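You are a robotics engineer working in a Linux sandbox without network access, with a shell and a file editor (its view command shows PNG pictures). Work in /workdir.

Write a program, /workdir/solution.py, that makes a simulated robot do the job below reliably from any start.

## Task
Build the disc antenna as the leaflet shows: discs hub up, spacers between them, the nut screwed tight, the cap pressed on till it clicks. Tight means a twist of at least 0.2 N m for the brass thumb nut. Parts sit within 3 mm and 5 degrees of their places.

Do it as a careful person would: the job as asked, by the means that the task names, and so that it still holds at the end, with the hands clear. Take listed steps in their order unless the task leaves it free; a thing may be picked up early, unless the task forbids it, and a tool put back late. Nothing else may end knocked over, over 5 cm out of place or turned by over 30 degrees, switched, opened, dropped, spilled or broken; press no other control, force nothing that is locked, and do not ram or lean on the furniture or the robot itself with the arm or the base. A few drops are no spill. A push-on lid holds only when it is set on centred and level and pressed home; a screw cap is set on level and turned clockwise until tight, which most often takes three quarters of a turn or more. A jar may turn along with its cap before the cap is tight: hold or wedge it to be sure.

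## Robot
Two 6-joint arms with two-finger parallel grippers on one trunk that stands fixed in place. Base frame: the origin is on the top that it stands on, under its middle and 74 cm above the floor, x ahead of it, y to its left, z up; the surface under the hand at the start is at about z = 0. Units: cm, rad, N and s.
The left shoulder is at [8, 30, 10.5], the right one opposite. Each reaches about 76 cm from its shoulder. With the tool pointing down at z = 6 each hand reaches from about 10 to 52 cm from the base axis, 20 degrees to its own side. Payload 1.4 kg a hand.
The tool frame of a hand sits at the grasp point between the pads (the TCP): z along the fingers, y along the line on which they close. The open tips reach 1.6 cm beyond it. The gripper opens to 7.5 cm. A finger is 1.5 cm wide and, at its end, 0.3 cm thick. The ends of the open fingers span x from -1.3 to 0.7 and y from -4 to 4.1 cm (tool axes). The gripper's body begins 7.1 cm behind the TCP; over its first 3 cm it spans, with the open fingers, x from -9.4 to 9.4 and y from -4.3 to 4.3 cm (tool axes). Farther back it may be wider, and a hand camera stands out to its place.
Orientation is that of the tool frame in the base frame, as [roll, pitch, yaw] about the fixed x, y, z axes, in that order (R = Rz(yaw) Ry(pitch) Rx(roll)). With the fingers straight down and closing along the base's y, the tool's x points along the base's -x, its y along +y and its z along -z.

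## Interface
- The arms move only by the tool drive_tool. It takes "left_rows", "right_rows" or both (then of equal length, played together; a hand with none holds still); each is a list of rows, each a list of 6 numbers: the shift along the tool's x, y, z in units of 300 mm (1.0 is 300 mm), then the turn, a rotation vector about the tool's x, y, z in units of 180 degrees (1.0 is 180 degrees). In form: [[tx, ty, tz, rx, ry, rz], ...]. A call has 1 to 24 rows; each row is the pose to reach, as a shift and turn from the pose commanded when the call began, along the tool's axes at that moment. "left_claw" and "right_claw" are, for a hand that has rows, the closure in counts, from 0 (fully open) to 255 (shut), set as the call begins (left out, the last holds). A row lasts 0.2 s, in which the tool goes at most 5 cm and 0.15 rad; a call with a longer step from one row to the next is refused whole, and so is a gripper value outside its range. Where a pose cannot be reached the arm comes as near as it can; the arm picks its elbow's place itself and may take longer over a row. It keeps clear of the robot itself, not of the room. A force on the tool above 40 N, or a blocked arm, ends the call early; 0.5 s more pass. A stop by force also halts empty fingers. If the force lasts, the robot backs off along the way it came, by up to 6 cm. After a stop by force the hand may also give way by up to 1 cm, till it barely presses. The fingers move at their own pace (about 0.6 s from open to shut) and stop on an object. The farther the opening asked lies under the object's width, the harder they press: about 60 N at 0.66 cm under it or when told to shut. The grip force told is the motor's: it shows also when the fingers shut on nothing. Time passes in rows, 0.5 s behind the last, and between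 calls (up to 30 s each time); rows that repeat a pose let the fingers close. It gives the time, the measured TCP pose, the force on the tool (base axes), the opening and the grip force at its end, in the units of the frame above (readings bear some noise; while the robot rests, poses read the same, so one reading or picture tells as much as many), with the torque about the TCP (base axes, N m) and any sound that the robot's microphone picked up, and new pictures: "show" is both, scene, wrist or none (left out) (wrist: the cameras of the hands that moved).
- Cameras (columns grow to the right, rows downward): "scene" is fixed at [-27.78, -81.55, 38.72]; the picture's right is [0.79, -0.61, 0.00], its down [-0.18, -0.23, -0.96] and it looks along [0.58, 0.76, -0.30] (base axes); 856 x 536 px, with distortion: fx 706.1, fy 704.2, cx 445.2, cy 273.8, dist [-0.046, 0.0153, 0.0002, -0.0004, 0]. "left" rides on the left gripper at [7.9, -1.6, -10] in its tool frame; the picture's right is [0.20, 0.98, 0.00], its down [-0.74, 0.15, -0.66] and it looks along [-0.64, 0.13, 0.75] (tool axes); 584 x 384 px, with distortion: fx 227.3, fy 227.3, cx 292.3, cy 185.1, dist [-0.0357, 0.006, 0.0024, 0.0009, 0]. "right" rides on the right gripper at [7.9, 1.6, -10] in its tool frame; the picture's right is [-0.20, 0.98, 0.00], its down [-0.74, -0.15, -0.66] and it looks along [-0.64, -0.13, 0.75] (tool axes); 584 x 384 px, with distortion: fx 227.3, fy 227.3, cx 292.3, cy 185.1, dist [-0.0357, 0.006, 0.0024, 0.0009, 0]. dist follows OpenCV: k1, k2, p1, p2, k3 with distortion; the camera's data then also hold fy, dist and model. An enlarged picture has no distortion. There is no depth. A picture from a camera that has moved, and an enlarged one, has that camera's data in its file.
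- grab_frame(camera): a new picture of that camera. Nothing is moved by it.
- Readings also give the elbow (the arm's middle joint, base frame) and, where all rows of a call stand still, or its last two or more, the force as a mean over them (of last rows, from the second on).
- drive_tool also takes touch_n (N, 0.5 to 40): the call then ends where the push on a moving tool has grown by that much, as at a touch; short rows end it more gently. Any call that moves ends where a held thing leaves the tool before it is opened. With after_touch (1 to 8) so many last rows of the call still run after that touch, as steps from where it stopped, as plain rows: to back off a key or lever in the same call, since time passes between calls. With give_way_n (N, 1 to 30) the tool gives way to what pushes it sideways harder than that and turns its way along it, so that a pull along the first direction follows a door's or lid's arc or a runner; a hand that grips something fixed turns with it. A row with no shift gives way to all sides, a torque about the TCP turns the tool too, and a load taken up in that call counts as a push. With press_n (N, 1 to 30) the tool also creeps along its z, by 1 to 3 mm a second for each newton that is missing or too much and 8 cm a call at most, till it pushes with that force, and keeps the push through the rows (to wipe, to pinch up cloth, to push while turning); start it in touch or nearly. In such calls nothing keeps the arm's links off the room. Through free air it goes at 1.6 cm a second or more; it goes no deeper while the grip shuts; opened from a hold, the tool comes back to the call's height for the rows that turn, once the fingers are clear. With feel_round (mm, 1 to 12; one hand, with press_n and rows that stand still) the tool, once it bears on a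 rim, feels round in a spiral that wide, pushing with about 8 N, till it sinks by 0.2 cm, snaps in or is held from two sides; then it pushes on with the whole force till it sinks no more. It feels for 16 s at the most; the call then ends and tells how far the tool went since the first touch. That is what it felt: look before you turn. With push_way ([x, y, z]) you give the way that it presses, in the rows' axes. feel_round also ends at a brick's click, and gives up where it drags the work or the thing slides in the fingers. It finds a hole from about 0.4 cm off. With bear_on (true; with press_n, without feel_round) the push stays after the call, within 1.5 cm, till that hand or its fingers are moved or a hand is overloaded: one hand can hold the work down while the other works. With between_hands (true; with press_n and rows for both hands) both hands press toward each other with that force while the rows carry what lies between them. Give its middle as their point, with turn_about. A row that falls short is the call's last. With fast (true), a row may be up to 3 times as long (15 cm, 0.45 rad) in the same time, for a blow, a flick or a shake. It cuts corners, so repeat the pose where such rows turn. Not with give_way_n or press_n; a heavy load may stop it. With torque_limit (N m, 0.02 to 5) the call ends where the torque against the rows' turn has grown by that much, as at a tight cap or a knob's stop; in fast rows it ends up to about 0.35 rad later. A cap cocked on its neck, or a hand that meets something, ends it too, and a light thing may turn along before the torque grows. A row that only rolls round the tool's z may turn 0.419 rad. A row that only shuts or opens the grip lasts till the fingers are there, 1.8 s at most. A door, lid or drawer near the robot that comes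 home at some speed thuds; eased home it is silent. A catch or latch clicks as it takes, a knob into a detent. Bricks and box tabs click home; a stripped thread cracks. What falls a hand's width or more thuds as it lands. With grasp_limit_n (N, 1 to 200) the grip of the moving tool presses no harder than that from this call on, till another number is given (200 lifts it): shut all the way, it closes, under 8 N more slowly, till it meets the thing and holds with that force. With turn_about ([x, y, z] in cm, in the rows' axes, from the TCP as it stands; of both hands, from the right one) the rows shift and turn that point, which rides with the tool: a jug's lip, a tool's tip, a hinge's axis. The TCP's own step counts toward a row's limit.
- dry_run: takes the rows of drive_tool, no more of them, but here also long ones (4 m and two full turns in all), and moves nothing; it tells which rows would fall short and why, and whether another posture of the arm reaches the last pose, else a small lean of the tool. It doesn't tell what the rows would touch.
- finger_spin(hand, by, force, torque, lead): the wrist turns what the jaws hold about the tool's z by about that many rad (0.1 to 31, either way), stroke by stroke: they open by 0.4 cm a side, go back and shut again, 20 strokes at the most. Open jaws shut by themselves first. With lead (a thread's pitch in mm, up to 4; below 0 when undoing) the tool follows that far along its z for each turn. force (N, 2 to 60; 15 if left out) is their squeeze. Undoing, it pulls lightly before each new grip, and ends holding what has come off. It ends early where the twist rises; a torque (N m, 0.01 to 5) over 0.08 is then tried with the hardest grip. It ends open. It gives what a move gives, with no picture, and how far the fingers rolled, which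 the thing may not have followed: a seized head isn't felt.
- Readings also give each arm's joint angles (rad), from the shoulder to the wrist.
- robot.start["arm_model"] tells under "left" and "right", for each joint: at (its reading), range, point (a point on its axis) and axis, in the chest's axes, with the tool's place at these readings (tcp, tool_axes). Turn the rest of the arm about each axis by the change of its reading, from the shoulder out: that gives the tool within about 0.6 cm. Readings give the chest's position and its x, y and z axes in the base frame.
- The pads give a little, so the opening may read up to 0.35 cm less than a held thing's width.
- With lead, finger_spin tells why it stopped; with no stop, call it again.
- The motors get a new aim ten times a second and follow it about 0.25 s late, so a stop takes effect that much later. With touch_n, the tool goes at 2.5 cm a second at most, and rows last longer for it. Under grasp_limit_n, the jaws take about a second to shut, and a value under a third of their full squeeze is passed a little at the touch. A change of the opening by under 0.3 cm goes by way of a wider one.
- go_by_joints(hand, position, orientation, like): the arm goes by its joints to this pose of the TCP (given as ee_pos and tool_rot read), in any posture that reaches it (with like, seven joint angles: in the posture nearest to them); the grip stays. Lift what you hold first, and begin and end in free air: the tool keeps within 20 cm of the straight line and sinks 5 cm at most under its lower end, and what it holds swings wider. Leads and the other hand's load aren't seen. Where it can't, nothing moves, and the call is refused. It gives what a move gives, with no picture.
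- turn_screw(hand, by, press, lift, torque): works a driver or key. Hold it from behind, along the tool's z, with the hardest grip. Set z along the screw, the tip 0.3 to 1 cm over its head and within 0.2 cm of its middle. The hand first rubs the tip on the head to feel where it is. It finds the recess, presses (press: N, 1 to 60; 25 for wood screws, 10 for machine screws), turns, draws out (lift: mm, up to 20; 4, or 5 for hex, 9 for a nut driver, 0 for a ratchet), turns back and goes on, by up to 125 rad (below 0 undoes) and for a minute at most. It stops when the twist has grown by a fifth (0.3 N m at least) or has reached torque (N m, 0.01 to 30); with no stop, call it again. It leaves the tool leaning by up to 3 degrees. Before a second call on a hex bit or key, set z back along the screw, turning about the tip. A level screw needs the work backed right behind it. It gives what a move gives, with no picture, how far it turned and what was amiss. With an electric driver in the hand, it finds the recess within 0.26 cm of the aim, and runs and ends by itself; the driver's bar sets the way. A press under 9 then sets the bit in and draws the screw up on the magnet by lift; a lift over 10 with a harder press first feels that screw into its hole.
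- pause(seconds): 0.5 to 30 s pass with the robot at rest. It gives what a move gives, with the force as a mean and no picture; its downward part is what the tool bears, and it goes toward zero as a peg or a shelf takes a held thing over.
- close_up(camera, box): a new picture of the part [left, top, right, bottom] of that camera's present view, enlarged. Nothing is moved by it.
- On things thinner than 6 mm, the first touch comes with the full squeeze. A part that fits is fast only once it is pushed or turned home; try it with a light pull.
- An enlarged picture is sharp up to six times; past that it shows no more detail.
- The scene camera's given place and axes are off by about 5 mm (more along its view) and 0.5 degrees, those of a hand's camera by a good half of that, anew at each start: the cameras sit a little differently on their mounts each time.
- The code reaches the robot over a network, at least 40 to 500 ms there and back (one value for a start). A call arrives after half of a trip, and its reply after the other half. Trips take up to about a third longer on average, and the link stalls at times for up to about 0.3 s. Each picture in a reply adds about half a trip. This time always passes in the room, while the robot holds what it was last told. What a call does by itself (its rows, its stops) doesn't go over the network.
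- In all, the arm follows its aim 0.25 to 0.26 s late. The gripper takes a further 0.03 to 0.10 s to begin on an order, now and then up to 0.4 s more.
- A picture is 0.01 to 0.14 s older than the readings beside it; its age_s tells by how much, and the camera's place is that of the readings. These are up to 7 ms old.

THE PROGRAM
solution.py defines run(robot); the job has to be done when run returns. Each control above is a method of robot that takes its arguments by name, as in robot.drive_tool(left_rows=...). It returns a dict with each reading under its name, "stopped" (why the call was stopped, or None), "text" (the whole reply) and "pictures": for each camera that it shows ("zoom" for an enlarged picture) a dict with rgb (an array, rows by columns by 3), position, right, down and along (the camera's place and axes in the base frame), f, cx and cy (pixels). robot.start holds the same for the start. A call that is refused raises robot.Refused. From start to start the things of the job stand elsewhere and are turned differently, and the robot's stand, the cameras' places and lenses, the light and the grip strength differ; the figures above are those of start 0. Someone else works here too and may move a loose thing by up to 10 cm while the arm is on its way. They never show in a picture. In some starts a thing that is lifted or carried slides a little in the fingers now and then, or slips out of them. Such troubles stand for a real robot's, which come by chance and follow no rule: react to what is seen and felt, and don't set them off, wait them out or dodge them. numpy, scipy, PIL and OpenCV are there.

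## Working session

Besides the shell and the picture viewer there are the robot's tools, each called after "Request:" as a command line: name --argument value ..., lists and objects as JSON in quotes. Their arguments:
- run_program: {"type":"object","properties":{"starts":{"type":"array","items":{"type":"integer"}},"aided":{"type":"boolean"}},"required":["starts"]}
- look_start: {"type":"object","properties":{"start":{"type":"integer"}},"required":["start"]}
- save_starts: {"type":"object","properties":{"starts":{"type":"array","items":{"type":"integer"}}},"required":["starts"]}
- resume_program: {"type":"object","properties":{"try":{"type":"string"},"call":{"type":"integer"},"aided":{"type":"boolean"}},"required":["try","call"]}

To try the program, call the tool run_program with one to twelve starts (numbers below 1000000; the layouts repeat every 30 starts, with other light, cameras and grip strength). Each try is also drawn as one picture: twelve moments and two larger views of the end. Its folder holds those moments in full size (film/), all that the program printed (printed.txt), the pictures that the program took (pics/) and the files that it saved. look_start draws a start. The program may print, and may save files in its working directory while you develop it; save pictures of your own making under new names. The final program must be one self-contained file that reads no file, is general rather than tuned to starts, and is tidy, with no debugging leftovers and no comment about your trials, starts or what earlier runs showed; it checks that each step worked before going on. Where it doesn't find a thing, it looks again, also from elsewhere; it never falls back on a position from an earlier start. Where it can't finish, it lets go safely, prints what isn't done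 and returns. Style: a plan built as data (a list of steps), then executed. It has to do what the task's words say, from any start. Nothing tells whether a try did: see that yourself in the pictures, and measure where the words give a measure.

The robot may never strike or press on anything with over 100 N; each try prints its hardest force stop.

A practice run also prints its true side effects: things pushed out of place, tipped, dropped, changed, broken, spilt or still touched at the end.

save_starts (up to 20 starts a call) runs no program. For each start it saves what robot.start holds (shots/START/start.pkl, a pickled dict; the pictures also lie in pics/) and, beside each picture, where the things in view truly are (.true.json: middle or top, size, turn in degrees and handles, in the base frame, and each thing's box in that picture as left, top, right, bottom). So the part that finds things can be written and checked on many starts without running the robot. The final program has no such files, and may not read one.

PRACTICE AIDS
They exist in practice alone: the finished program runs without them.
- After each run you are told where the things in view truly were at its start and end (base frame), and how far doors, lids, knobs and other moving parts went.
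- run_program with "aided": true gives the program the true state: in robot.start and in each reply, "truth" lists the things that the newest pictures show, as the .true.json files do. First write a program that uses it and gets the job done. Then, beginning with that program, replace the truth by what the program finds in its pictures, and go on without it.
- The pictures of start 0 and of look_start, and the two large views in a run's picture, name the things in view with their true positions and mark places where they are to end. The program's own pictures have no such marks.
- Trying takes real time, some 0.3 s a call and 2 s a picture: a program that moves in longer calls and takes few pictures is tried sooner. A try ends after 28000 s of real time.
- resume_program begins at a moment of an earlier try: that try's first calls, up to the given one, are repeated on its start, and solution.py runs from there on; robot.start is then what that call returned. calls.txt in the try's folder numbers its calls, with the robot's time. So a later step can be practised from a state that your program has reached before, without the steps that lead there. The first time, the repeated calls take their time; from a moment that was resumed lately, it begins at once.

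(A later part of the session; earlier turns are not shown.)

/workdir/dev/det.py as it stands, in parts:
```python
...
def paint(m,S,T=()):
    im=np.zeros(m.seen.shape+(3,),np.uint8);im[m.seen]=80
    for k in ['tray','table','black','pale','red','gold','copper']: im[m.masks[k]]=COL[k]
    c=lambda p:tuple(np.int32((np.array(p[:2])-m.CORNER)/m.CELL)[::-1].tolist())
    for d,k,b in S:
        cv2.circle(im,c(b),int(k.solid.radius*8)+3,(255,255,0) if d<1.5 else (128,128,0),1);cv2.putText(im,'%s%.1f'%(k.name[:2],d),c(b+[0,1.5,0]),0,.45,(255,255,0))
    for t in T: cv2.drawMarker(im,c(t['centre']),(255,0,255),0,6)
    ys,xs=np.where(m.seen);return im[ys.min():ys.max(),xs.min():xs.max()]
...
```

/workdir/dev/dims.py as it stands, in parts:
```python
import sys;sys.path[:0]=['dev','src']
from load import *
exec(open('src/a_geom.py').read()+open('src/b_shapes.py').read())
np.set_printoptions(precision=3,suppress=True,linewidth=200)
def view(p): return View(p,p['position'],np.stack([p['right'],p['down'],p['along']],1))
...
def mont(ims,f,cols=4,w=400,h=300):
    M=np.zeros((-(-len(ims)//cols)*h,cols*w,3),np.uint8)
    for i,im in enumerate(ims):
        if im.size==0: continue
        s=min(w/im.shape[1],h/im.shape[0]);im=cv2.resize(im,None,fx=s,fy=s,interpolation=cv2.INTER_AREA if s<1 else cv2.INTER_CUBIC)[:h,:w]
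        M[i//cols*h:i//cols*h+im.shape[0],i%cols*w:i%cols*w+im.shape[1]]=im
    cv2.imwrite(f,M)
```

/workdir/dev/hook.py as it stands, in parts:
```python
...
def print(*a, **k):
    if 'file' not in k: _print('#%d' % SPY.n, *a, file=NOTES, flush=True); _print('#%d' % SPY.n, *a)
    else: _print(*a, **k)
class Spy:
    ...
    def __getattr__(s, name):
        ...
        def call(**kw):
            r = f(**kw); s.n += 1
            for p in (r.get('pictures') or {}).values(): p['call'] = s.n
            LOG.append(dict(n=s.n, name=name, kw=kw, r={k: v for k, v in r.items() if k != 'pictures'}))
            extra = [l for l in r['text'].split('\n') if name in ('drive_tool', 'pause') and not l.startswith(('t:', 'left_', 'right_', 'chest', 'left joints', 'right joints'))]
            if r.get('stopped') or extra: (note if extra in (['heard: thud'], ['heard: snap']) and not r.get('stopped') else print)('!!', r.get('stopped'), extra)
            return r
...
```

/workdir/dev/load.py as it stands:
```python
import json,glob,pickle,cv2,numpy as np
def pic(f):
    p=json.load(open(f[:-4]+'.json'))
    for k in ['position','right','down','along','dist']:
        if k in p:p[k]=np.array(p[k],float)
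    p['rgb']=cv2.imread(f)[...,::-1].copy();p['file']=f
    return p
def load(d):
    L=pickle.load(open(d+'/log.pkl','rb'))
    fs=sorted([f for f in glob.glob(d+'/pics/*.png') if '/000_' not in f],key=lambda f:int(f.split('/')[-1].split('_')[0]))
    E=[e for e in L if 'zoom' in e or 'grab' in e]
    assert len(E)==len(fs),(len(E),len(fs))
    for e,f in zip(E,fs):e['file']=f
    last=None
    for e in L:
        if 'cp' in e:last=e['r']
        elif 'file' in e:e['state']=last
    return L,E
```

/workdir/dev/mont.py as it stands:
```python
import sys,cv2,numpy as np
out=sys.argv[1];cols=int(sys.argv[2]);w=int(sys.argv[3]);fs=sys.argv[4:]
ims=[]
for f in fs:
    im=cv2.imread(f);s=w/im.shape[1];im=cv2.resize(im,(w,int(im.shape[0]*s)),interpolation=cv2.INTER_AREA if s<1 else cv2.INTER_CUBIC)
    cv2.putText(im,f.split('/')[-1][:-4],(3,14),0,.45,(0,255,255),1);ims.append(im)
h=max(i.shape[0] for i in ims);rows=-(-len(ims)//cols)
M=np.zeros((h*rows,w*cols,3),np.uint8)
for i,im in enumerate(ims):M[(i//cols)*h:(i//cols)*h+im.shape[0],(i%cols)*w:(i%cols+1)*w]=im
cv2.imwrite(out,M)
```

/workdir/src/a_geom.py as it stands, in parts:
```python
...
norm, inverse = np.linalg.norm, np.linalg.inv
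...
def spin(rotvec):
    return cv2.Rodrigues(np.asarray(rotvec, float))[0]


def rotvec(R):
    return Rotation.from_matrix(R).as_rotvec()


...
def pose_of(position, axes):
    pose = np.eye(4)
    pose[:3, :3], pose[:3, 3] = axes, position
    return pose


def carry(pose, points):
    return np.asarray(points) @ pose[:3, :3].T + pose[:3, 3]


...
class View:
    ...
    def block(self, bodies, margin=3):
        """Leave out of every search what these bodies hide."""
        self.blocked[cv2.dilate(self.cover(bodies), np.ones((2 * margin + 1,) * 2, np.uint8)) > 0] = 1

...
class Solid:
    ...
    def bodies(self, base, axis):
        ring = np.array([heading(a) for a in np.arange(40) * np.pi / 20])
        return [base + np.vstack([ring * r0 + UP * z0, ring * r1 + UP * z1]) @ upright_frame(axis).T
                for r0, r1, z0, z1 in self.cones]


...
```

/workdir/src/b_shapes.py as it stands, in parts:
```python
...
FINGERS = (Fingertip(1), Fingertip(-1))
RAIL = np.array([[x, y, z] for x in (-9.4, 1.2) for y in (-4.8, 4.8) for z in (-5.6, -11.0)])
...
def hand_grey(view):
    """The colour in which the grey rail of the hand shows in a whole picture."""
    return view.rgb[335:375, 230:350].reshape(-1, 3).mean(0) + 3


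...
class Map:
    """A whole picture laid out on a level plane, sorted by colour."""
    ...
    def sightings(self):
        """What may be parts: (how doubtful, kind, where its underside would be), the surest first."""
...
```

Request:
run_program --starts '[37,32]' --aided true

```text
start 37: the program ran to its end; ended at 211 s after 140 calls; force stops 1, the hardest at 40 N; side effects: none; picture: runs/030_start37/film.png
truly, at the start (base frame, cm): antenna foot middle [18.1, 13.3, 10.4], turned -69.0 degrees; large silver disc middle [36.2, 44.7, 1.0], turned -87.0 degrees; short white spacer middle [22.8, -12.5, 1.0], turned -90.0 degrees; copper disc middle [37.8, 34.2, 1.0], turned -87.0 degrees; short white spacer middle [22.2, -18.2, 1.0], turned 134.0 degrees; gold disc middle [24.4, 45.4, 1.0], turned -87.0 degrees; long black spacer middle [22.7, -27.9, 1.4], turned -115.0 degrees; small silver disc middle [22.9, 31.6, 1.0], turned 121.0 degrees; long black spacer middle [29.4, -12.5, 1.4], turned -90.0 degrees; small silver disc middle [28.8, 38.3, 1.0], turned -87.0 degrees; long black spacer middle [28.5, -17.9, 1.4], turned -44.0 degrees; small silver disc middle [37.4, -13.5, 1.0], turned -90.0 degrees; brass thumb nut middle [37.4, -20.7, 1.1], turned -90.0 degrees; red tip cap middle [37.4, -26.9, 1.2], turned -90.0 degrees; disc tray middle [30.9, 39.7, 0.6], turned -87.0 degrees; spacer tray middle [30.6, -19.5, 0.6], turned -90.0 degrees
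truly, at the end (base frame, cm): antenna foot middle [18.1, 13.3, 10.4], turned -69.0 degrees; large silver disc middle [18.1, 13.2, 3.2], turned -162.0 degrees; short white spacer middle [22.9, -12.8, 1.0], turned -89.0 degrees; copper disc middle [37.8, 34.2, 1.0], turned -87.0 degrees; short white spacer middle [22.9, -18.3, 1.0], turned 123.0 degrees; gold disc middle [24.4, 45.4, 1.0], turned -87.0 degrees; long black spacer middle [22.9, -28.2, 1.4], turned -115.0 degrees; small silver disc middle [22.9, 31.6, 1.0], turned 121.0 degrees; long black spacer middle [29.5, -12.8, 1.4], turned -89.0 degrees; small silver disc middle [28.8, 38.3, 1.0], turned -87.0 degrees; long black spacer middle [28.6, -18.2, 1.4], turned -44.0 degrees; small silver disc middle [37.5, -13.7, 1.0], turned -89.0 degrees; brass thumb nut middle [37.6, -20.9, 1.1], turned -89.0 degrees; red tip cap middle [37.6, -27.1, 1.2], turned -89.0 degrees; red test plug middle [20.9, -40.0, 0.6], turned 90.0 degrees; red test plug middle [20.9, -44.0, 0.6], turned 90.0 degrees
e ['stops so far: 1, the hardest at 40 N']
#101 !! None ['stops so far: 1, the hardest at 40 N']
#102 !! None ['stops so far: 1, the hardest at 40 N']
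#103 !! None ['stops so far: 1, the hardest at 40 N']
#104 !! None ['stops so far: 1, the hardest at 40 N']
#106 put on the first white spacer: the white spacer is not seen upright in the fingers
#107 !! None ['stops so far: 1, the hardest at 40 N']
#108 !! None ['stops so far: 1, the hardest at 40 N']
#109 !! None ['stops so far: 1, the hardest at 40 N']
#110 !! None ['stops so far: 1, the hardest at 40 N']
#112 put on the first white spacer: the white spacer is not seen upright in the fingers
#113 !! None ['stops so far: 1, the hardest at 40 N']
#114 !! None ['stops so far: 1, the hardest at 40 N']
#115 !! None ['stops so far: 1, the hardest at 40 N']
#116 !! None ['stops so far: 1, the hardest at 40 N']
#118 put on the first white spacer: the white spacer is not seen upright in the fingers
#119 !! None ['stops so far: 1, the hardest at 40 N']
#120 !! None ['stops so far: 1, the hardest at 40 N']
#121 !! None ['stops so far: 1, the hardest at 40 N']
#122 !! None ['stops so far: 1, the hardest at 40 N']
#124 put on the first white spacer: the white spacer is not seen upright in the fingers
#125 !! None ['stops so far: 1, the hardest at 40 N']
#126 !! None ['stops so far: 1, the hardest at 40 N']
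#127 !! None ['stops so far: 1, the hardest at 40 N']
#128 !! None ['stops so far: 1, the hardest at 40 N']
#130 put on the first white spacer: the white spacer is not seen upright in the fingers
#131 !! None ['stops so far: 1, the hardest at 40 N']
#132 !! None ['stops so far: 1, the hardest at 40 N']
#133 !! None ['stops so far: 1, the hardest at 40 N']
#134 !! None ['stops so far: 1, the hardest at 40 N']
#135 !! None ['stops so far: 1, the hardest at 40 N']
#136 !! None ['stops so far: 1, the hardest at 40 N']
#137 !! None ['stops so far: 1, the hardest at 40 N']
#138 !! None ['stops so far: 1, the hardest at 40 N']
#139 !! None ['stops so far: 1, the hardest at 40 N']
#140 !! None ['stops so far: 1, the hardest at 40 N']
#140 Not done: put on the first white spacer; put on the copper disc; put on the second white spacer; put on the gold disc; put on the first black spacer; put on the first small silver disc; put on the second black spacer; put on the second small silver disc; put on the third black spacer; put on the third small silver disc; put on the nut; screw the nut tight; press on the cap till it clicks.

start 32: the program ran to its end; ended at 541 s after 383 calls; force stops 0; side effects: none; picture: runs/030_start32/film.png
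truly, at the start (base frame, cm): antenna foot middle [21.3, -12.8, 10.4], turned 173.0 degrees; large silver disc middle [30.8, 23.8, 1.0], turned -85.0 degrees; short white spacer middle [17.8, -32.5, 1.0], turned -90.0 degrees; copper disc middle [32.8, 13.4, 1.0], turned -85.0 degrees; short white spacer middle [17.8, -39.5, 1.0], turned -90.0 degrees; gold disc middle [19.0, 24.0, 1.0], turned -85.0 degrees; long black spacer middle [17.8, -46.5, 1.4], turned -90.0 degrees; small silver disc middle [19.1, 11.8, 1.0], turned -85.0 degrees; long black spacer middle [24.4, -32.5, 1.4], turned -90.0 degrees; small silver disc middle [23.6, 17.2, 1.0], turned -85.0 degrees; long black spacer middle [24.4, -39.5, 1.4], turned -90.0 degrees; small silver disc middle [34.2, -34.4, 1.0], turned -157.0 degrees; brass thumb nut middle [33.7, -40.1, 1.1], turned 156.0 degrees; red tip cap middle [32.4, -46.9, 1.2], turned -90.0 degrees; blue test lead middle [28.0, 37.5, 0.3]; spacer tray middle [25.6, -39.5, 0.6], turned -90.0 degrees
truly, at the end (base frame, cm): antenna foot middle [21.3, -12.8, 10.4], turned 173.0 degrees; large silver disc middle [21.3, -12.8, 3.2], turned -137.0 degrees; short white spacer middle [21.3, -12.8, 6.6], turned -108.0 degrees; copper disc middle [21.4, -12.8, 5.5], turned -124.0 degrees; gold disc middle [19.0, 24.0, 1.0], turned -85.0 degrees; long black spacer middle [17.8, -46.5, 1.4], turned -90.0 degrees; small silver disc middle [19.1, 11.8, 1.0], turned -85.0 degrees; long black spacer middle [24.4, -32.5, 1.4], turned -90.0 degrees; small silver disc middle [23.6, 17.2, 1.0], turned -85.0 degrees; long black spacer middle [24.4, -39.5, 1.4], turned -90.0 degrees; small silver disc middle [34.2, -34.4, 1.0], turned -157.0 degrees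; brass thumb nut middle [33.7, -40.1, 1.1], turned 156.0 degrees; red tip cap middle [32.4, -46.9, 1.2], turned -90.0 degrees; spacer tray middle [25.6, -39.5, 0.6], turned -90.0 degrees; blue test plug middle [15.9, 35.5, 0.6], turned 90.0 degrees; blue test lead middle [28.0, 37.5, 0.3]
#241 put on the gold disc: no gold disc is in sight
#269 put on the gold disc: no gold disc is in sight
#297 put on the gold disc: no gold disc is in sight
#325 put on the gold disc: no gold disc is in sight
#353 put on the gold disc: no gold disc is in sight
#381 put on the gold disc: no gold disc is in sight
#383 Not done: put on the gold disc; put on the first black spacer; put on the first small silver disc; put on the second black spacer; put on the second small silver disc; put on the third black spacer; put on the third small silver disc; put on the nut; screw the nut tight; press on the cap till it clicks.
```

```bash
cd /workdir; sed -i "s/'left joints', 'right joints'))/'left joints', 'right joints', 'stops so far'))/" dev/hook.py; grep -v "learn\|stops so far: 1, the hardest at 40 N'\]$" runs/030_start37/notes.txt | cut -c1-230 | head -80; grep -n "stop" runs/030_start37/notes.txt | head -3
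```

```text
#5 inspect small silver disc score 0.84 [ 0.18  0.04 -0.33] [-0.18  3.71]
#6 inspect gold disc score 0.89 [ 0.32  0.54 -0.04] [0.15 0.02]
#7 inspect small silver disc score 0.86 [0.58 0.38 0.  ] [ 0.05 -0.22]
#13 inspect small silver disc score 0.85 [ 0.56  0.31 -0.44] [-2.  -2.3]
#14 inspect black spacer score 0.91 [-0.28 -0.02  0.01] [0.09 0.1 ]
#15 inspect brass thumb nut score 0.85 [-0.35 -0.11  0.21] [ 0.22 -0.29]
#16 ===== find the rod with the left hand real 14 cpu 2
#18 foot (0.9265401363372803, array([18.19, 12.69,  1.2 ]))
#22 rod ('score 15.6', array([-0.47,  1.31,  0.19]), array([-0.35, -0.01,  0.  ]))
#24 rod ('score 18.1', array([0.18, 0.22, 0.01]), array([0.44, 0.06, 0.  ]))
#26 rod ('score 18.2', array([ 0.1 , -0.12, -0.06]), array([-0.3 ,  0.02,  0.  ]))
#28 rod ('score 18.2', array([-0.1 , -0.08,  0.14]), array([ 1.04, -0.09,  0.  ]))
#30 ===== find the rod with the right hand real 31 cpu 4
#33 rod ('score 13.9', array([1.62, 1.28, 1.  ]), array([1.33, 0.41, 0.  ]))
#35 rod ('score 18.2', array([0.2 , 0.37, 0.13]), array([ 0.71, -0.09,  0.  ]))
#37 rod ('score 18.2', array([-0.11,  0.16,  0.1 ]), array([-0.13, -0.04,  0.  ]))
#39 rod ('score 18.2', array([-0.04,  0.13,  0.16]), array([-0.21, -0.06,  0.  ]))
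#41 ===== put on the large silver disc real 44 cpu 5
#43 sighting 1.10 [37.69 44.02  0.4 ]
#44 inspect large silver disc score 0.88 [ 0.19  0.19 -0.11] [-0.39  0.22]
#44 azimuth 0.00 2.00 lean 32.00
#46 inspect large silver disc score 0.90 [0.04 0.61 0.16] [ 0.25 -0.25]
#49 inspect large silver disc score 0.70 [-0.04  0.07  0.05] [ 0.05 -0.01]
#52 down [-0.01  0.1  -0.05 -0.07  0.04  0.13]
#53 gripped 1.38 50.00
#56 held score 0.82 [0.7  0.01 1.83] [ 0.08  0.11 -0.  ] [-0.08  0.08  0.05] 1.38
#58 held score 0.84 [0.7  0.01 1.83] [ 0. -0. -0.] [ 0.08  0.07 -0.05] 1.38
#59 rod ('score 18.2', array([ 0.06,  0.  , -0.07]), array([-0.27,  0.02,  0.  ]))
#61 rod ('score 18.2', array([-0.02,  0.06,  0.07]), array([-0.19,  0.02,  0.  ]))
#68 held score 0.82 [0.7  0.   1.82] [ 0.   -0.   -0.01] [ 0.1   0.01 -0.06] 1.38
#69 shaft score 1.00 0.01
#73 enter (0, 0) [ 0.09  0.07 -0.64 -0.04 -0.05  0.26] [1.91 0.12 3.  ]
#74 held score 0.83 [0.7  0.01 1.83] [-0.  0.  0.] [ 0.03 -0.01 -0.02] 1.38
#79 lowered 6.50 6.50 [0.5, -2.7, 3.8]
#80 !! None ['heard: thud']
#82 on rod large silver disc score 0.82 [-0.18 -0.11 -0.12] [0.18 0.75 0.  ]
#82   go via 2 room -0.5
#83 ===== put on the first white spacer real 87 cpu 7
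#85 sighting 0.23 [ 20.44 -17.34   0.4 ]
#86 inspect white spacer score 0.85 [-0.01 -0.05 -0.  ] [ 1.16 -0.48]
#86 azimuth -30.00 1.74 lean 32.00
#88 inspect white spacer score 0.84 [ 0.39 -0.45 -0.16] [-0.45 -0.54]
#91 inspect white spacer score 0.79 [ 0.01 -0.    0.  ] [-0.39 -0.42]
#94 down [-0.06 -0.12  0.2  -0.4   0.2   0.04]
#95 !! stopped in row 1 (right hand): the force on the tool passed its limit at 40 N (the readings are from after the stop); the commanded pose is now the measured one ['stops so far: 1, the hardest at 40 N', 'stopped in row 1 (ri
#95 gripped 1.35 49.70
#98 held score 0.18 [0.93 0.4  2.29] [0.34 0.28 0.28] [ 0.08  2.34 -0.07] 1.42
#99 held score 0.32 [1.02 0.39 2.78] [0.42 0.27 0.77] [-0.23  5.    0.1 ] 1.42
#99 put on the first white spacer: the white spacer is not seen upright in the fingers
#105 held score 0.10 [ 0.96 -0.08  2.28] [ 0.37 -0.2   0.26] [ 0.01 -0.04 -0.01] 1.42
#106 held score 0.17 [-0.26 -0.39  1.57] [-0.85 -0.51 -0.45] [ 0.56  0.76 -0.35] 1.42
#106 put on the first white spacer: the white spacer is not seen upright in the fingers
#111 held score 0.09 [ 0.99 -0.1   2.19] [ 0.4  -0.22  0.18] [ 0.25 -0.29 -0.15] 1.42
#112 held score 0.19 [-0.13 -0.25  1.39] [-0.72 -0.37 -0.62] [ 1.4   0.78 -0.87] 1.42
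#112 put on the first white spacer: the white spacer is not seen upright in the fingers
#117 held score 0.07 [ 0.84 -0.09  2.45] [ 0.25 -0.21  0.44] [-0.12 -0.95  0.08] 1.42
#118 held score 0.20 [-0.38 -0.22  1.66] [-0.97 -0.34 -0.36] [ 0.2   0.97 -0.13] 1.42
#118 put on the first white spacer: the white spacer is not seen upright in the fingers
#123 held score 0.08 [1.05 0.12 1.94] [ 0.46 -0.   -0.07] [-0.32 -0.66  0.2 ] 1.42
#124 held score 0.20 [-0.78 -0.09  2.04] [-1.37 -0.21  0.03] [-0.31  1.71  0.18] 1.42
#124 put on the first white spacer: the white spacer is not seen upright in the fingers
#129 held score 0.08 [ 0.9  -0.11  2.23] [ 0.31 -0.23  0.21] [-0.   -0.5   0.01] 1.42
#130 held score 0.20 [-0.53 -0.21  1.73] [-1.12 -0.33 -0.28] [ 0.98  0.39 -0.61] 1.42
#130 put on the first white spacer: the white spacer is not seen upright in the fingers
#140 Not done: put on the first white spacer; put on the copper disc; put on the second white spacer; put on the gold disc; put on the first black spacer; put on the first small silver disc; put on the second black spacer; put on 
70:#95 !! stopped in row 1 (right hand): the force on the tool passed its limit at 40 N (the readings are from after the stop); the commanded pose is now the measured one ['stops so far: 1, the hardest at 40 N', 'stopped in row 1 (right hand): the force on the tool passed its limit at 40 N (the readings are from after the stop); the commanded pose is now the measured one']
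72:#96 !! None ['stops so far: 1, the hardest at 40 N']
73:#97 !! None ['stops so far: 1, the hardest at 40 N']
```

```bash
cd /workdir && grep -v "learn" runs/030_start32/notes.txt | cut -c1-200 | head -130
```

```text
#5 inspect small silver disc score 0.85 [ 0.28 -0.32 -0.63] [0.88 1.13]
#6 inspect copper disc score 0.90 [ 0.81 -0.41 -0.04] [-0.04 -0.13]
#7 inspect large silver disc score 0.90 [ 0.53 -0.06  0.08] [ 0.16 -0.  ]
#13 inspect black spacer score 0.83 [ 0.12 -0.02 -0.19] [-0.61 -0.45]
#14 inspect black spacer score 0.91 [0.   0.18 0.11] [-0.42 -0.43]
#15 inspect black spacer score 0.88 [ 0.18 -0.15 -0.01] [-0.23 -0.44]
#16 ===== find the rod with the left hand real 13 cpu 2
#18 foot (0.8866121768951416, array([ 23.69, -13.31,   1.2 ]))
#22 rod ('score 17.7', array([-0.74, -2.07,  0.73]), array([-1.47,  0.57,  0.  ]))
#24 rod ('score 17.7', array([-0.13,  0.16,  0.2 ]), array([-0.28, -0.05,  0.  ]))
#26 rod ('score 17.9', array([ 0.26, -0.12, -0.01]), array([-0.08,  0.02,  0.  ]))
#28 rod ('score 18.1', array([-0.01, -0.1 ,  0.1 ]), array([ 0.06, -0.01,  0.  ]))
#30 ===== find the rod with the right hand real 33 cpu 4
#33 rod ('score 16.5', array([-0.96,  2.13,  0.3 ]), array([0.24, 0.08, 0.  ]))
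#35 rod ('score 17.7', array([0.08, 0.05, 0.08]), array([ 0.45, -0.06,  0.  ]))
#37 rod ('score 17.9', array([ 0.12,  0.04, -0.05]), array([0.09, 0.01, 0.  ]))
#39 rod ('score 17.9', array([0.12, 0.04, 0.02]), array([-0.15, -0.02,  0.  ]))
#41 ===== put on the large silver disc real 44 cpu 5
#43 sighting 0.36 [31.33 23.8   0.4 ]
#44 inspect large silver disc score 0.89 [-0.03  0.    0.06] [-0.04 -0.14]
#44 azimuth 0.00 2.00 lean 32.00
#46 inspect large silver disc score 0.88 [ 0.06 -0.01  0.09] [ 0.19 -0.08]
#49 inspect large silver disc score 0.74 [0.04 0.   0.11] [ 0.09 -0.01]
#52 down [ 0.05 -0.06  0.01 -0.07 -0.14 -0.17]
#53 gripped 1.35 58.00
#56 held score 0.83 [ 0.76 -0.    1.79] [ 0.08 -0.05 -0.06] [ 0.09  0.18 -0.06] 1.35
#58 held score 0.84 [ 0.76 -0.    1.8 ] [-0.  0.  0.] [-0.02  0.01  0.01] 1.35
#59 rod ('score 17.9', array([ 0.05,  0.08, -0.11]), array([-0.07,  0.01,  0.  ]))
#61 rod ('score 18.0', array([0.13, 0.06, 0.  ]), array([-0.,  0.,  0.]))
#68 held score 0.81 [0.76 0.   1.79] [ 0.  0. -0.] [-0.01  0.03  0.01] 1.35
#69 shaft score 0.97 0.11
#73 enter (0, 0) [-0.04  0.02 -0.64 -0.08  0.11  0.34] [10.25  0.09  6.  ]
#74 held score 0.81 [ 0.76 -0.    1.79] [-0. -0. -0.] [-0.01 -0.01  0.01] 1.35
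#79 lowered 6.50 6.53 [3.3, -9.2, 3.0]
#80 !! None ['heard: thud']
#82 on rod large silver disc score 0.84 [-0.24 -0.14  0.02] [-0.12 -0.03  0.  ]
#83 ===== put on the first white spacer real 88 cpu 7
#85 sighting 0.01 [ 17.46 -39.66   0.4 ]
#86 inspect white spacer score 0.84 [ 0.    0.12 -0.01] [-0.96 -0.38]
#86 azimuth 60.00 1.48 lean 32.00
#88 inspect white spacer score 0.82 [ 0.03  0.1  -0.  ] [ 0.08 -0.71]
#91 inspect white spacer score 0.73 [-0.03  0.07  0.04] [ 0.15 -0.48]
#94 down [-0.01 -0.07  0.03  0.25 -0.27 -0.04]
#95 gripped 1.27 58.30
#98 held score 0.75 [ 0.58 -0.02  1.72] [ 0.02 -0.08 -0.12] [-0.05  1.12  0.03] 1.27
#101 held score 0.69 [ 0.58 -0.02  1.73] [0.   0.   0.01] [ 0.04  0.05 -0.03] 1.27
#102 rod ('score 17.9', array([-0.  ,  0.12, -0.02]), array([0.05, 0.01, 0.  ]))
#104 rod ('score 18.0', array([-0.01, -0.01, -0.01]), array([-0.34, -0.04,  0.  ]))
#108 rod ('score 17.9', array([-0.01, -0.14,  0.04]), array([ 0.15, -0.02,  0.  ]))
#112 held score 0.69 [ 0.62 -0.02  1.67] [ 0.04 -0.01 -0.06] [-0.03  0.08  0.02] 1.27
#113 rod ('score 17.9', array([-0.04,  0.01,  0.01]), array([ 0.13, -0.01,  0.  ]))
#114 shaft score 0.89 0.01
#118 enter (0, 0) [-0.01  0.04 -0.77 -0.11  0.12 -0.21] [ 3.  -0.7  3.9]
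#119 held score 0.68 [ 0.59 -0.02  1.72] [-0.04  0.01  0.05] [-0.16 -0.12  0.11] 1.27
#124 lowered 6.50 6.37 [3.3, 0.0, 2.9]
#125 !! None ['heard: thud']
#127 on rod white spacer score 0.69 [ 0.02  0.06 -0.01] [0.91 0.   0.  ]
#128 ===== put on the copper disc real 136 cpu 9
#130 sighting 0.26 [32.99 13.24  0.4 ]
#131 inspect copper disc score 0.90 [ 0.1  -0.04 -0.06] [-0.37 -0.17]
#131 azimuth 0.00 2.00 lean 32.00
#133 inspect copper disc score 0.87 [ 0.14  0.22 -0.04] [ 0.11 -0.26]
#136 inspect copper disc score 0.75 [-0.11 -0.08  0.01] [ 0.14 -0.1 ]
#139 down [-0.01  0.09  0.06  0.15  0.03 -0.09]
#140 gripped 1.45 58.10
#143 held score 0.74 [ 0.6 -0.   1.9] [ 0.    0.07 -0.07] [ 0.16  0.33 -0.1 ] 1.45
#145 held score 0.78 [ 0.6 -0.   1.9] [-0.  0.  0.] [-0.04 -0.01  0.03] 1.45
#146 rod ('score 17.9', array([ 0.17,  0.1 , -0.11]), array([ 0.07, -0.01,  0.  ]))
#148 rod ('score 18.1', array([-0.06,  0.02,  0.14]), array([-0.05,  0.01,  0.  ]))
#155 held score 0.76 [ 0.6  -0.    1.91] [-0.    0.    0.01] [-0.03 -0.01  0.02] 1.45
#156 shaft score 0.94 -0.07
#160 enter (0, 0) [ 0.03  0.01 -0.68 -0.02  0.26 -0.01] [ 9.94 -0.77  5.5 ]
#161 held score 0.76 [ 0.6 -0.   1.9] [ 0. -0. -0.] [-0.02 -0.01  0.01] 1.44
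#166 lowered 6.50 6.45 [2.2, -9.1, 3.0]
#169 on rod copper disc score 0.80 [-0.11  0.03  0.06] [0.02 0.22 0.  ]
#170 ===== put on the second white spacer real 176 cpu 11
#172 sighting 0.01 [ 17.59 -32.59   0.4 ]
#173 inspect white spacer score 0.79 [-0.04  0.05 -0.07] [-1.47 -0.57]
#173 azimuth 80.00 -0.27 lean 32.00
#175 inspect white spacer score 0.85 [-0.32  0.2  -0.  ] [0.91 0.4 ]
#178 inspect white spacer score 0.78 [0.04 0.03 0.07] [0.71 0.38]
#181 down [ 0.1   0.02  0.09 -0.05  0.02  0.1 ]
#182 gripped 1.29 58.20
#185 held score 0.72 [ 0.59 -0.02  1.76] [-0.08 -0.1  -0.08] [-0.16  1.16  0.1 ] 1.29
#188 held score 0.66 [ 0.61 -0.01  1.76] [ 0.02  0.   -0.01] [ 0.06  0.13 -0.04] 1.29
#189 rod ('score 17.8', array([ 0.01, -0.07, -0.01]), array([0.02, 0.  , 0.  ]))
#191 rod ('score 18.0', array([ 0.05, -0.07, -0.01]), array([-0.18, -0.02,  0.  ]))
#195 rod ('score 17.9', array([-0.04,  0.03, -0.01]), array([-0.03,  0.  ,  0.  ]))
#199 held score 0.68 [ 0.6  -0.01  1.77] [-0.01  0.    0.01] [-0.23 -0.06  0.15] 1.29
#200 rod ('score 17.9', array([-0.06,  0.06,  0.04]), array([ 0.14, -0.02,  0.  ]))
#201 shaft score 0.90 -0.01
#205 enter (0, 0) [ 0.02  0.   -0.7   0.   -0.02 -0.11] [ 2.48 -1.15  3.4 ]
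#206 held score 0.70 [ 0.59 -0.01  1.77] [-0. -0.  0.] [ 0.12  0.03 -0.08] 1.29
#211 lowered 6.50 6.57 [1.8, 0.7, 3.2]
#214 on rod white spacer score 0.82 [-0.06  0.06  0.03] [ 0.12 -0.81  0.  ]
#215 ===== put on the gold disc real 219 cpu 13
#241 put on the gold disc: no gold disc is in sight
#269 put on the gold disc: no gold disc is in sight
#297 put on the gold disc: no gold disc is in sight
#325 put on the gold disc: no gold disc is in sight
#353 put on the gold disc: no gold disc is in sight
#381 put on the gold disc: no gold disc is in sight
#383 Not done: put on the gold disc; put on the first black spacer; put on the first small silver disc; put on the second black spacer; put on the second small silver disc; put on the third black spac
```

```bash
cd /workdir && ls -l --time-style=full-iso runs/030_start37/{cp0000.gz,log.pkl,film.png} runs/030_start32/{cp0000.gz,log.pkl,film.png}; tail -3 runs/030_start32/calls.txt | cut -c1-150; R=runs/030_start37; ls $R/pics | tr '\n' ' ' | sed 's/[0-9a-z_]*.json//g'; python dev/mont.py /tmp/m.png 3 584 $R/o0086_inspect.jpg $R/o0088_inspect.jpg $R/o0091_inspect.jpg $R/o0098_held.jpg $R/o0099_held.jpg $R/o0106_held.jpg; ls runs/030_start32/pics/*left.png | tail -n +4 | head -12 | tr '\n' ' '
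```

```text
-rw-r--r-- 1 agent agent 1496927 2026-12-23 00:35:14.997822752 +0000 runs/030_start32/cp0000.gz
-rw-r--r-- 1 agent agent 1502713 1970-01-01 00:00:00.000000000 +0000 runs/030_start32/film.png
-rw-r--r-- 1 agent agent 1482907 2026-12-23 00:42:02.881837660 +0000 runs/030_start32/log.pkl
-rw-r--r-- 1 agent agent 1454544 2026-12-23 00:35:13.505822698 +0000 runs/030_start37/cp0000.gz
-rw-r--r-- 1 agent agent 1407933 1970-01-01 00:00:00.000000000 +0000 runs/030_start37/film.png
-rw-r--r-- 1 agent agent  553760 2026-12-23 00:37:51.299163042 +0000 runs/030_start37/log.pkl
381 538.2 s drive_tool
382 539.5 s drive_tool
383 540.7 s drive_tool
 000_left.png  000_right.png  000_scene.png  001_zoom.png  002_zoom.png  004_left.png  005_zoom.png  006_zoom.png  007_zoom.png  010_zoom.png  011_zoom.png  013_right.png  014_zoom.png  015_zoom.png  016_zoom.png  020_left.png  026_zoom.png  028_zoom.png  030_zoom.png  033_zoom.png  040_zoom.png  042_zoom.png  044_zoom.png  047_zoom.png  052_left.png  053_zoom.png  056_zoom.png  059_zoom.png  067_zoom.png  070_zoom.png  071_zoom.png  073_zoom.png  081_zoom.png  082_zoom.png  088_zoom.png  098_zoom.png  102_right.png  103_zoom.png  105_zoom.png  109_zoom.png  117_zoom.png  118_zoom.png  125_zoom.png  127_zoom.png  133_zoom.png  134_zoom.png  140_zoom.png  141_zoom.png  147_zoom.png  148_zoom.png  154_zoom.png  155_zoom.png runs/030_start32/pics/052_left.png runs/030_start32/pics/154_left.png runs/030_start32/pics/250_left.png runs/030_start32/pics/252_left.png runs/030_start32/pics/254_left.png runs/030_start32/pics/256_left.png runs/030_start32/pics/259_left.png runs/030_start32/pics/261_left.png runs/030_start32/pics/280_left.png runs/030_start32/pics/283_left.png runs/030_start32/pics/285_left.png runs/030_start32/pics/287_left.png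 
```

View /tmp/m.png

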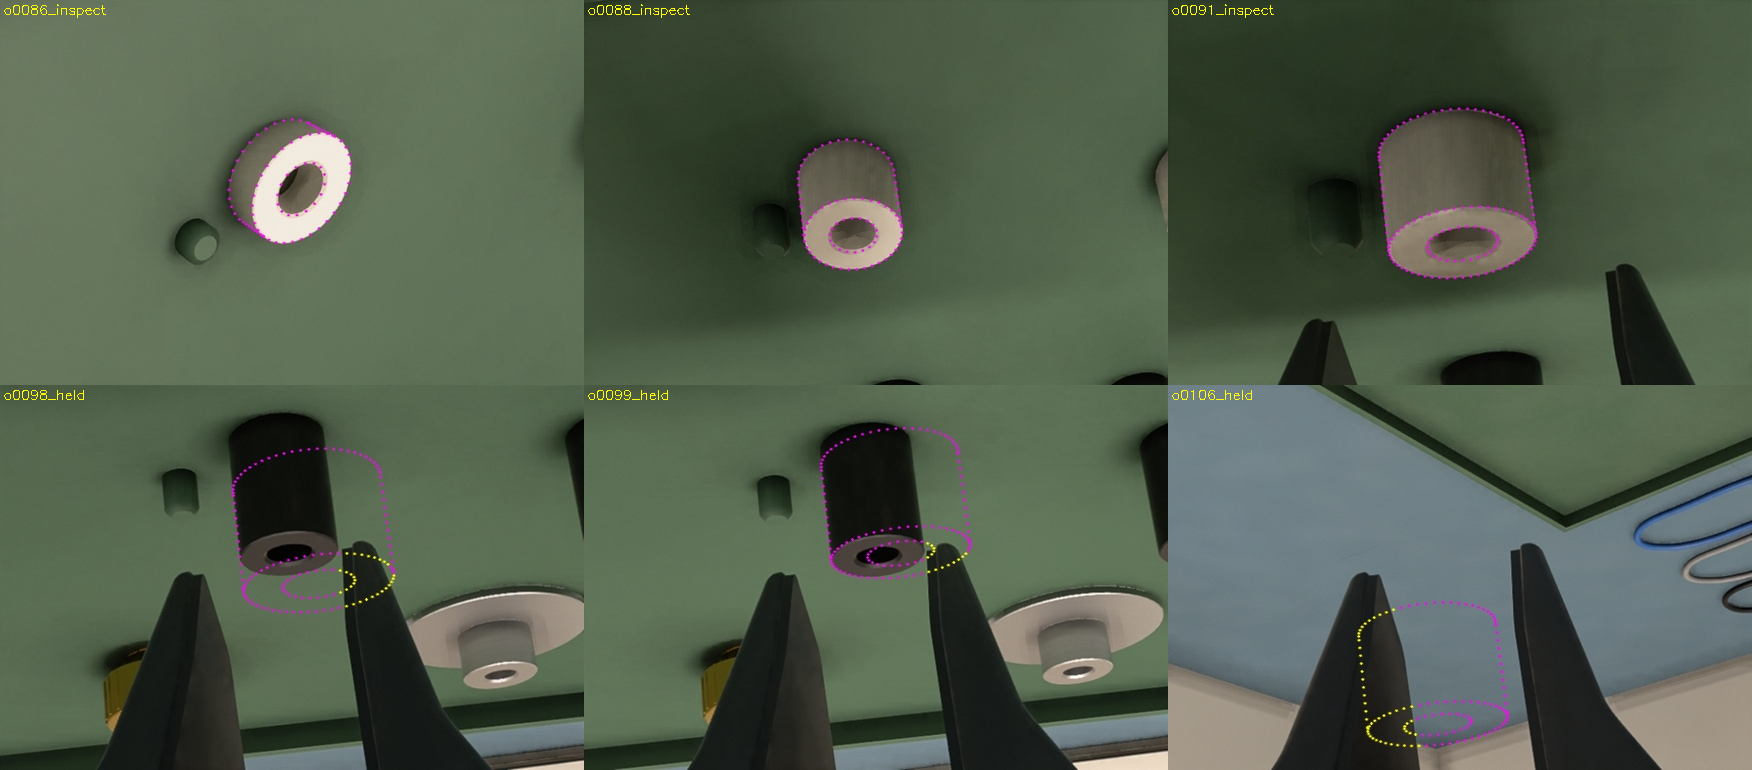

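```bash
cd /workdir && cat > dev/mapdbg.py <<'E'
from det import *
ims=[]
for f in sys.argv[1:]:
    v=view(pic(f)); cam=pose_of(v.eye,v.axes)
    sgn=1 if 'left' in f else -1
    ax=np.array([[.2*sgn,.98,0],[-.74,.15*sgn,-.66],[-.64,.13*sgn,.75]]).T
    T=cam@inverse(pose_of([7.9,-1.6*sgn,-10],spin(rotvec(ax))))
    v.block([carry(T,b) for b in [RAIL]+FINGERS[0].bodies(.2)+FINGERS[1].bodies(.2)],6)
    m=Map(v,1.0);S=m.sightings(); print(f,hand_grey(v),[(round(float(d),1),k.name,b[:2].round(1).tolist()) for d,k,b in S])
    ims+=[v.picture['rgb'][...,::-1],paint(m,S)]
mont(ims,'/tmp/a.png',4,480,340)
E
cd dev && sed -i "s#open('src/#open('/workdir/src/#g; s#sys.path\[:0\]=\['dev','src'\]#sys.path[:0]=['/workdir/dev']#" dims.py && cd .. && python dev/mapdbg.py runs/030_start32/pics/{250,252,254,256}_left.png; python - <<'E'
import cv2
print(cv2.imread('/workdir/runs/030_start32/pics/250_left.png').shape)
E
```

```text
runs/030_start32/pics/250_left.png [41.388 35.785 30.408] [(0.3, 'small silver disc', [24.5, 18.3]), (1.9, 'small silver disc', [19.6, 24.7]), (2.3, 'black spacer', [14.8, 47.5]), (2.4, 'white spacer', [14.9, 41.9]), (2.5, 'black spacer', [18.5, 54.0]), (2.5, 'black spacer', [16.4, 47.7]), (2.5, 'black spacer', [20.4, 53.8]), (2.5, 'white spacer', [17.0, 42.0]), (2.5, 'black spacer', [16.5, 41.1])]
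runs/030_start32/pics/252_left.png [43.363 37.643 32.052] []
runs/030_start32/pics/254_left.png [35.592 30.234 24.582] [(0.3, 'small silver disc', [20.0, 12.3]), (0.3, 'small silver disc', [24.2, 17.9]), (1.5, 'black spacer', [27.0, -26.6]), (1.6, 'black spacer', [17.9, -24.2]), (1.8, 'black spacer', [32.0, -21.7]), (1.8, 'black spacer', [27.4, -29.1]), (1.9, 'black spacer', [20.5, -22.9]), (1.9, 'white spacer', [26.1, -27.7]), (1.9, 'black spacer', [30.1, -21.9]), (2.1, 'white spacer', [25.4, -23.6]), (2.2, 'white spacer', [26.3, -29.2]), (2.5, 'white spacer', [34.6, -26.7]), (2.5, 'small silver disc', [21.1, -16.4])]
runs/030_start32/pics/256_left.png [45.539 39.647 33.868] [(2.4, 'black spacer', [15.6, 41.1]), (2.5, 'black spacer', [16.0, 47.5]), (2.5, 'black spacer', [27.5, 58.2])]
(384, 584, 3)
```

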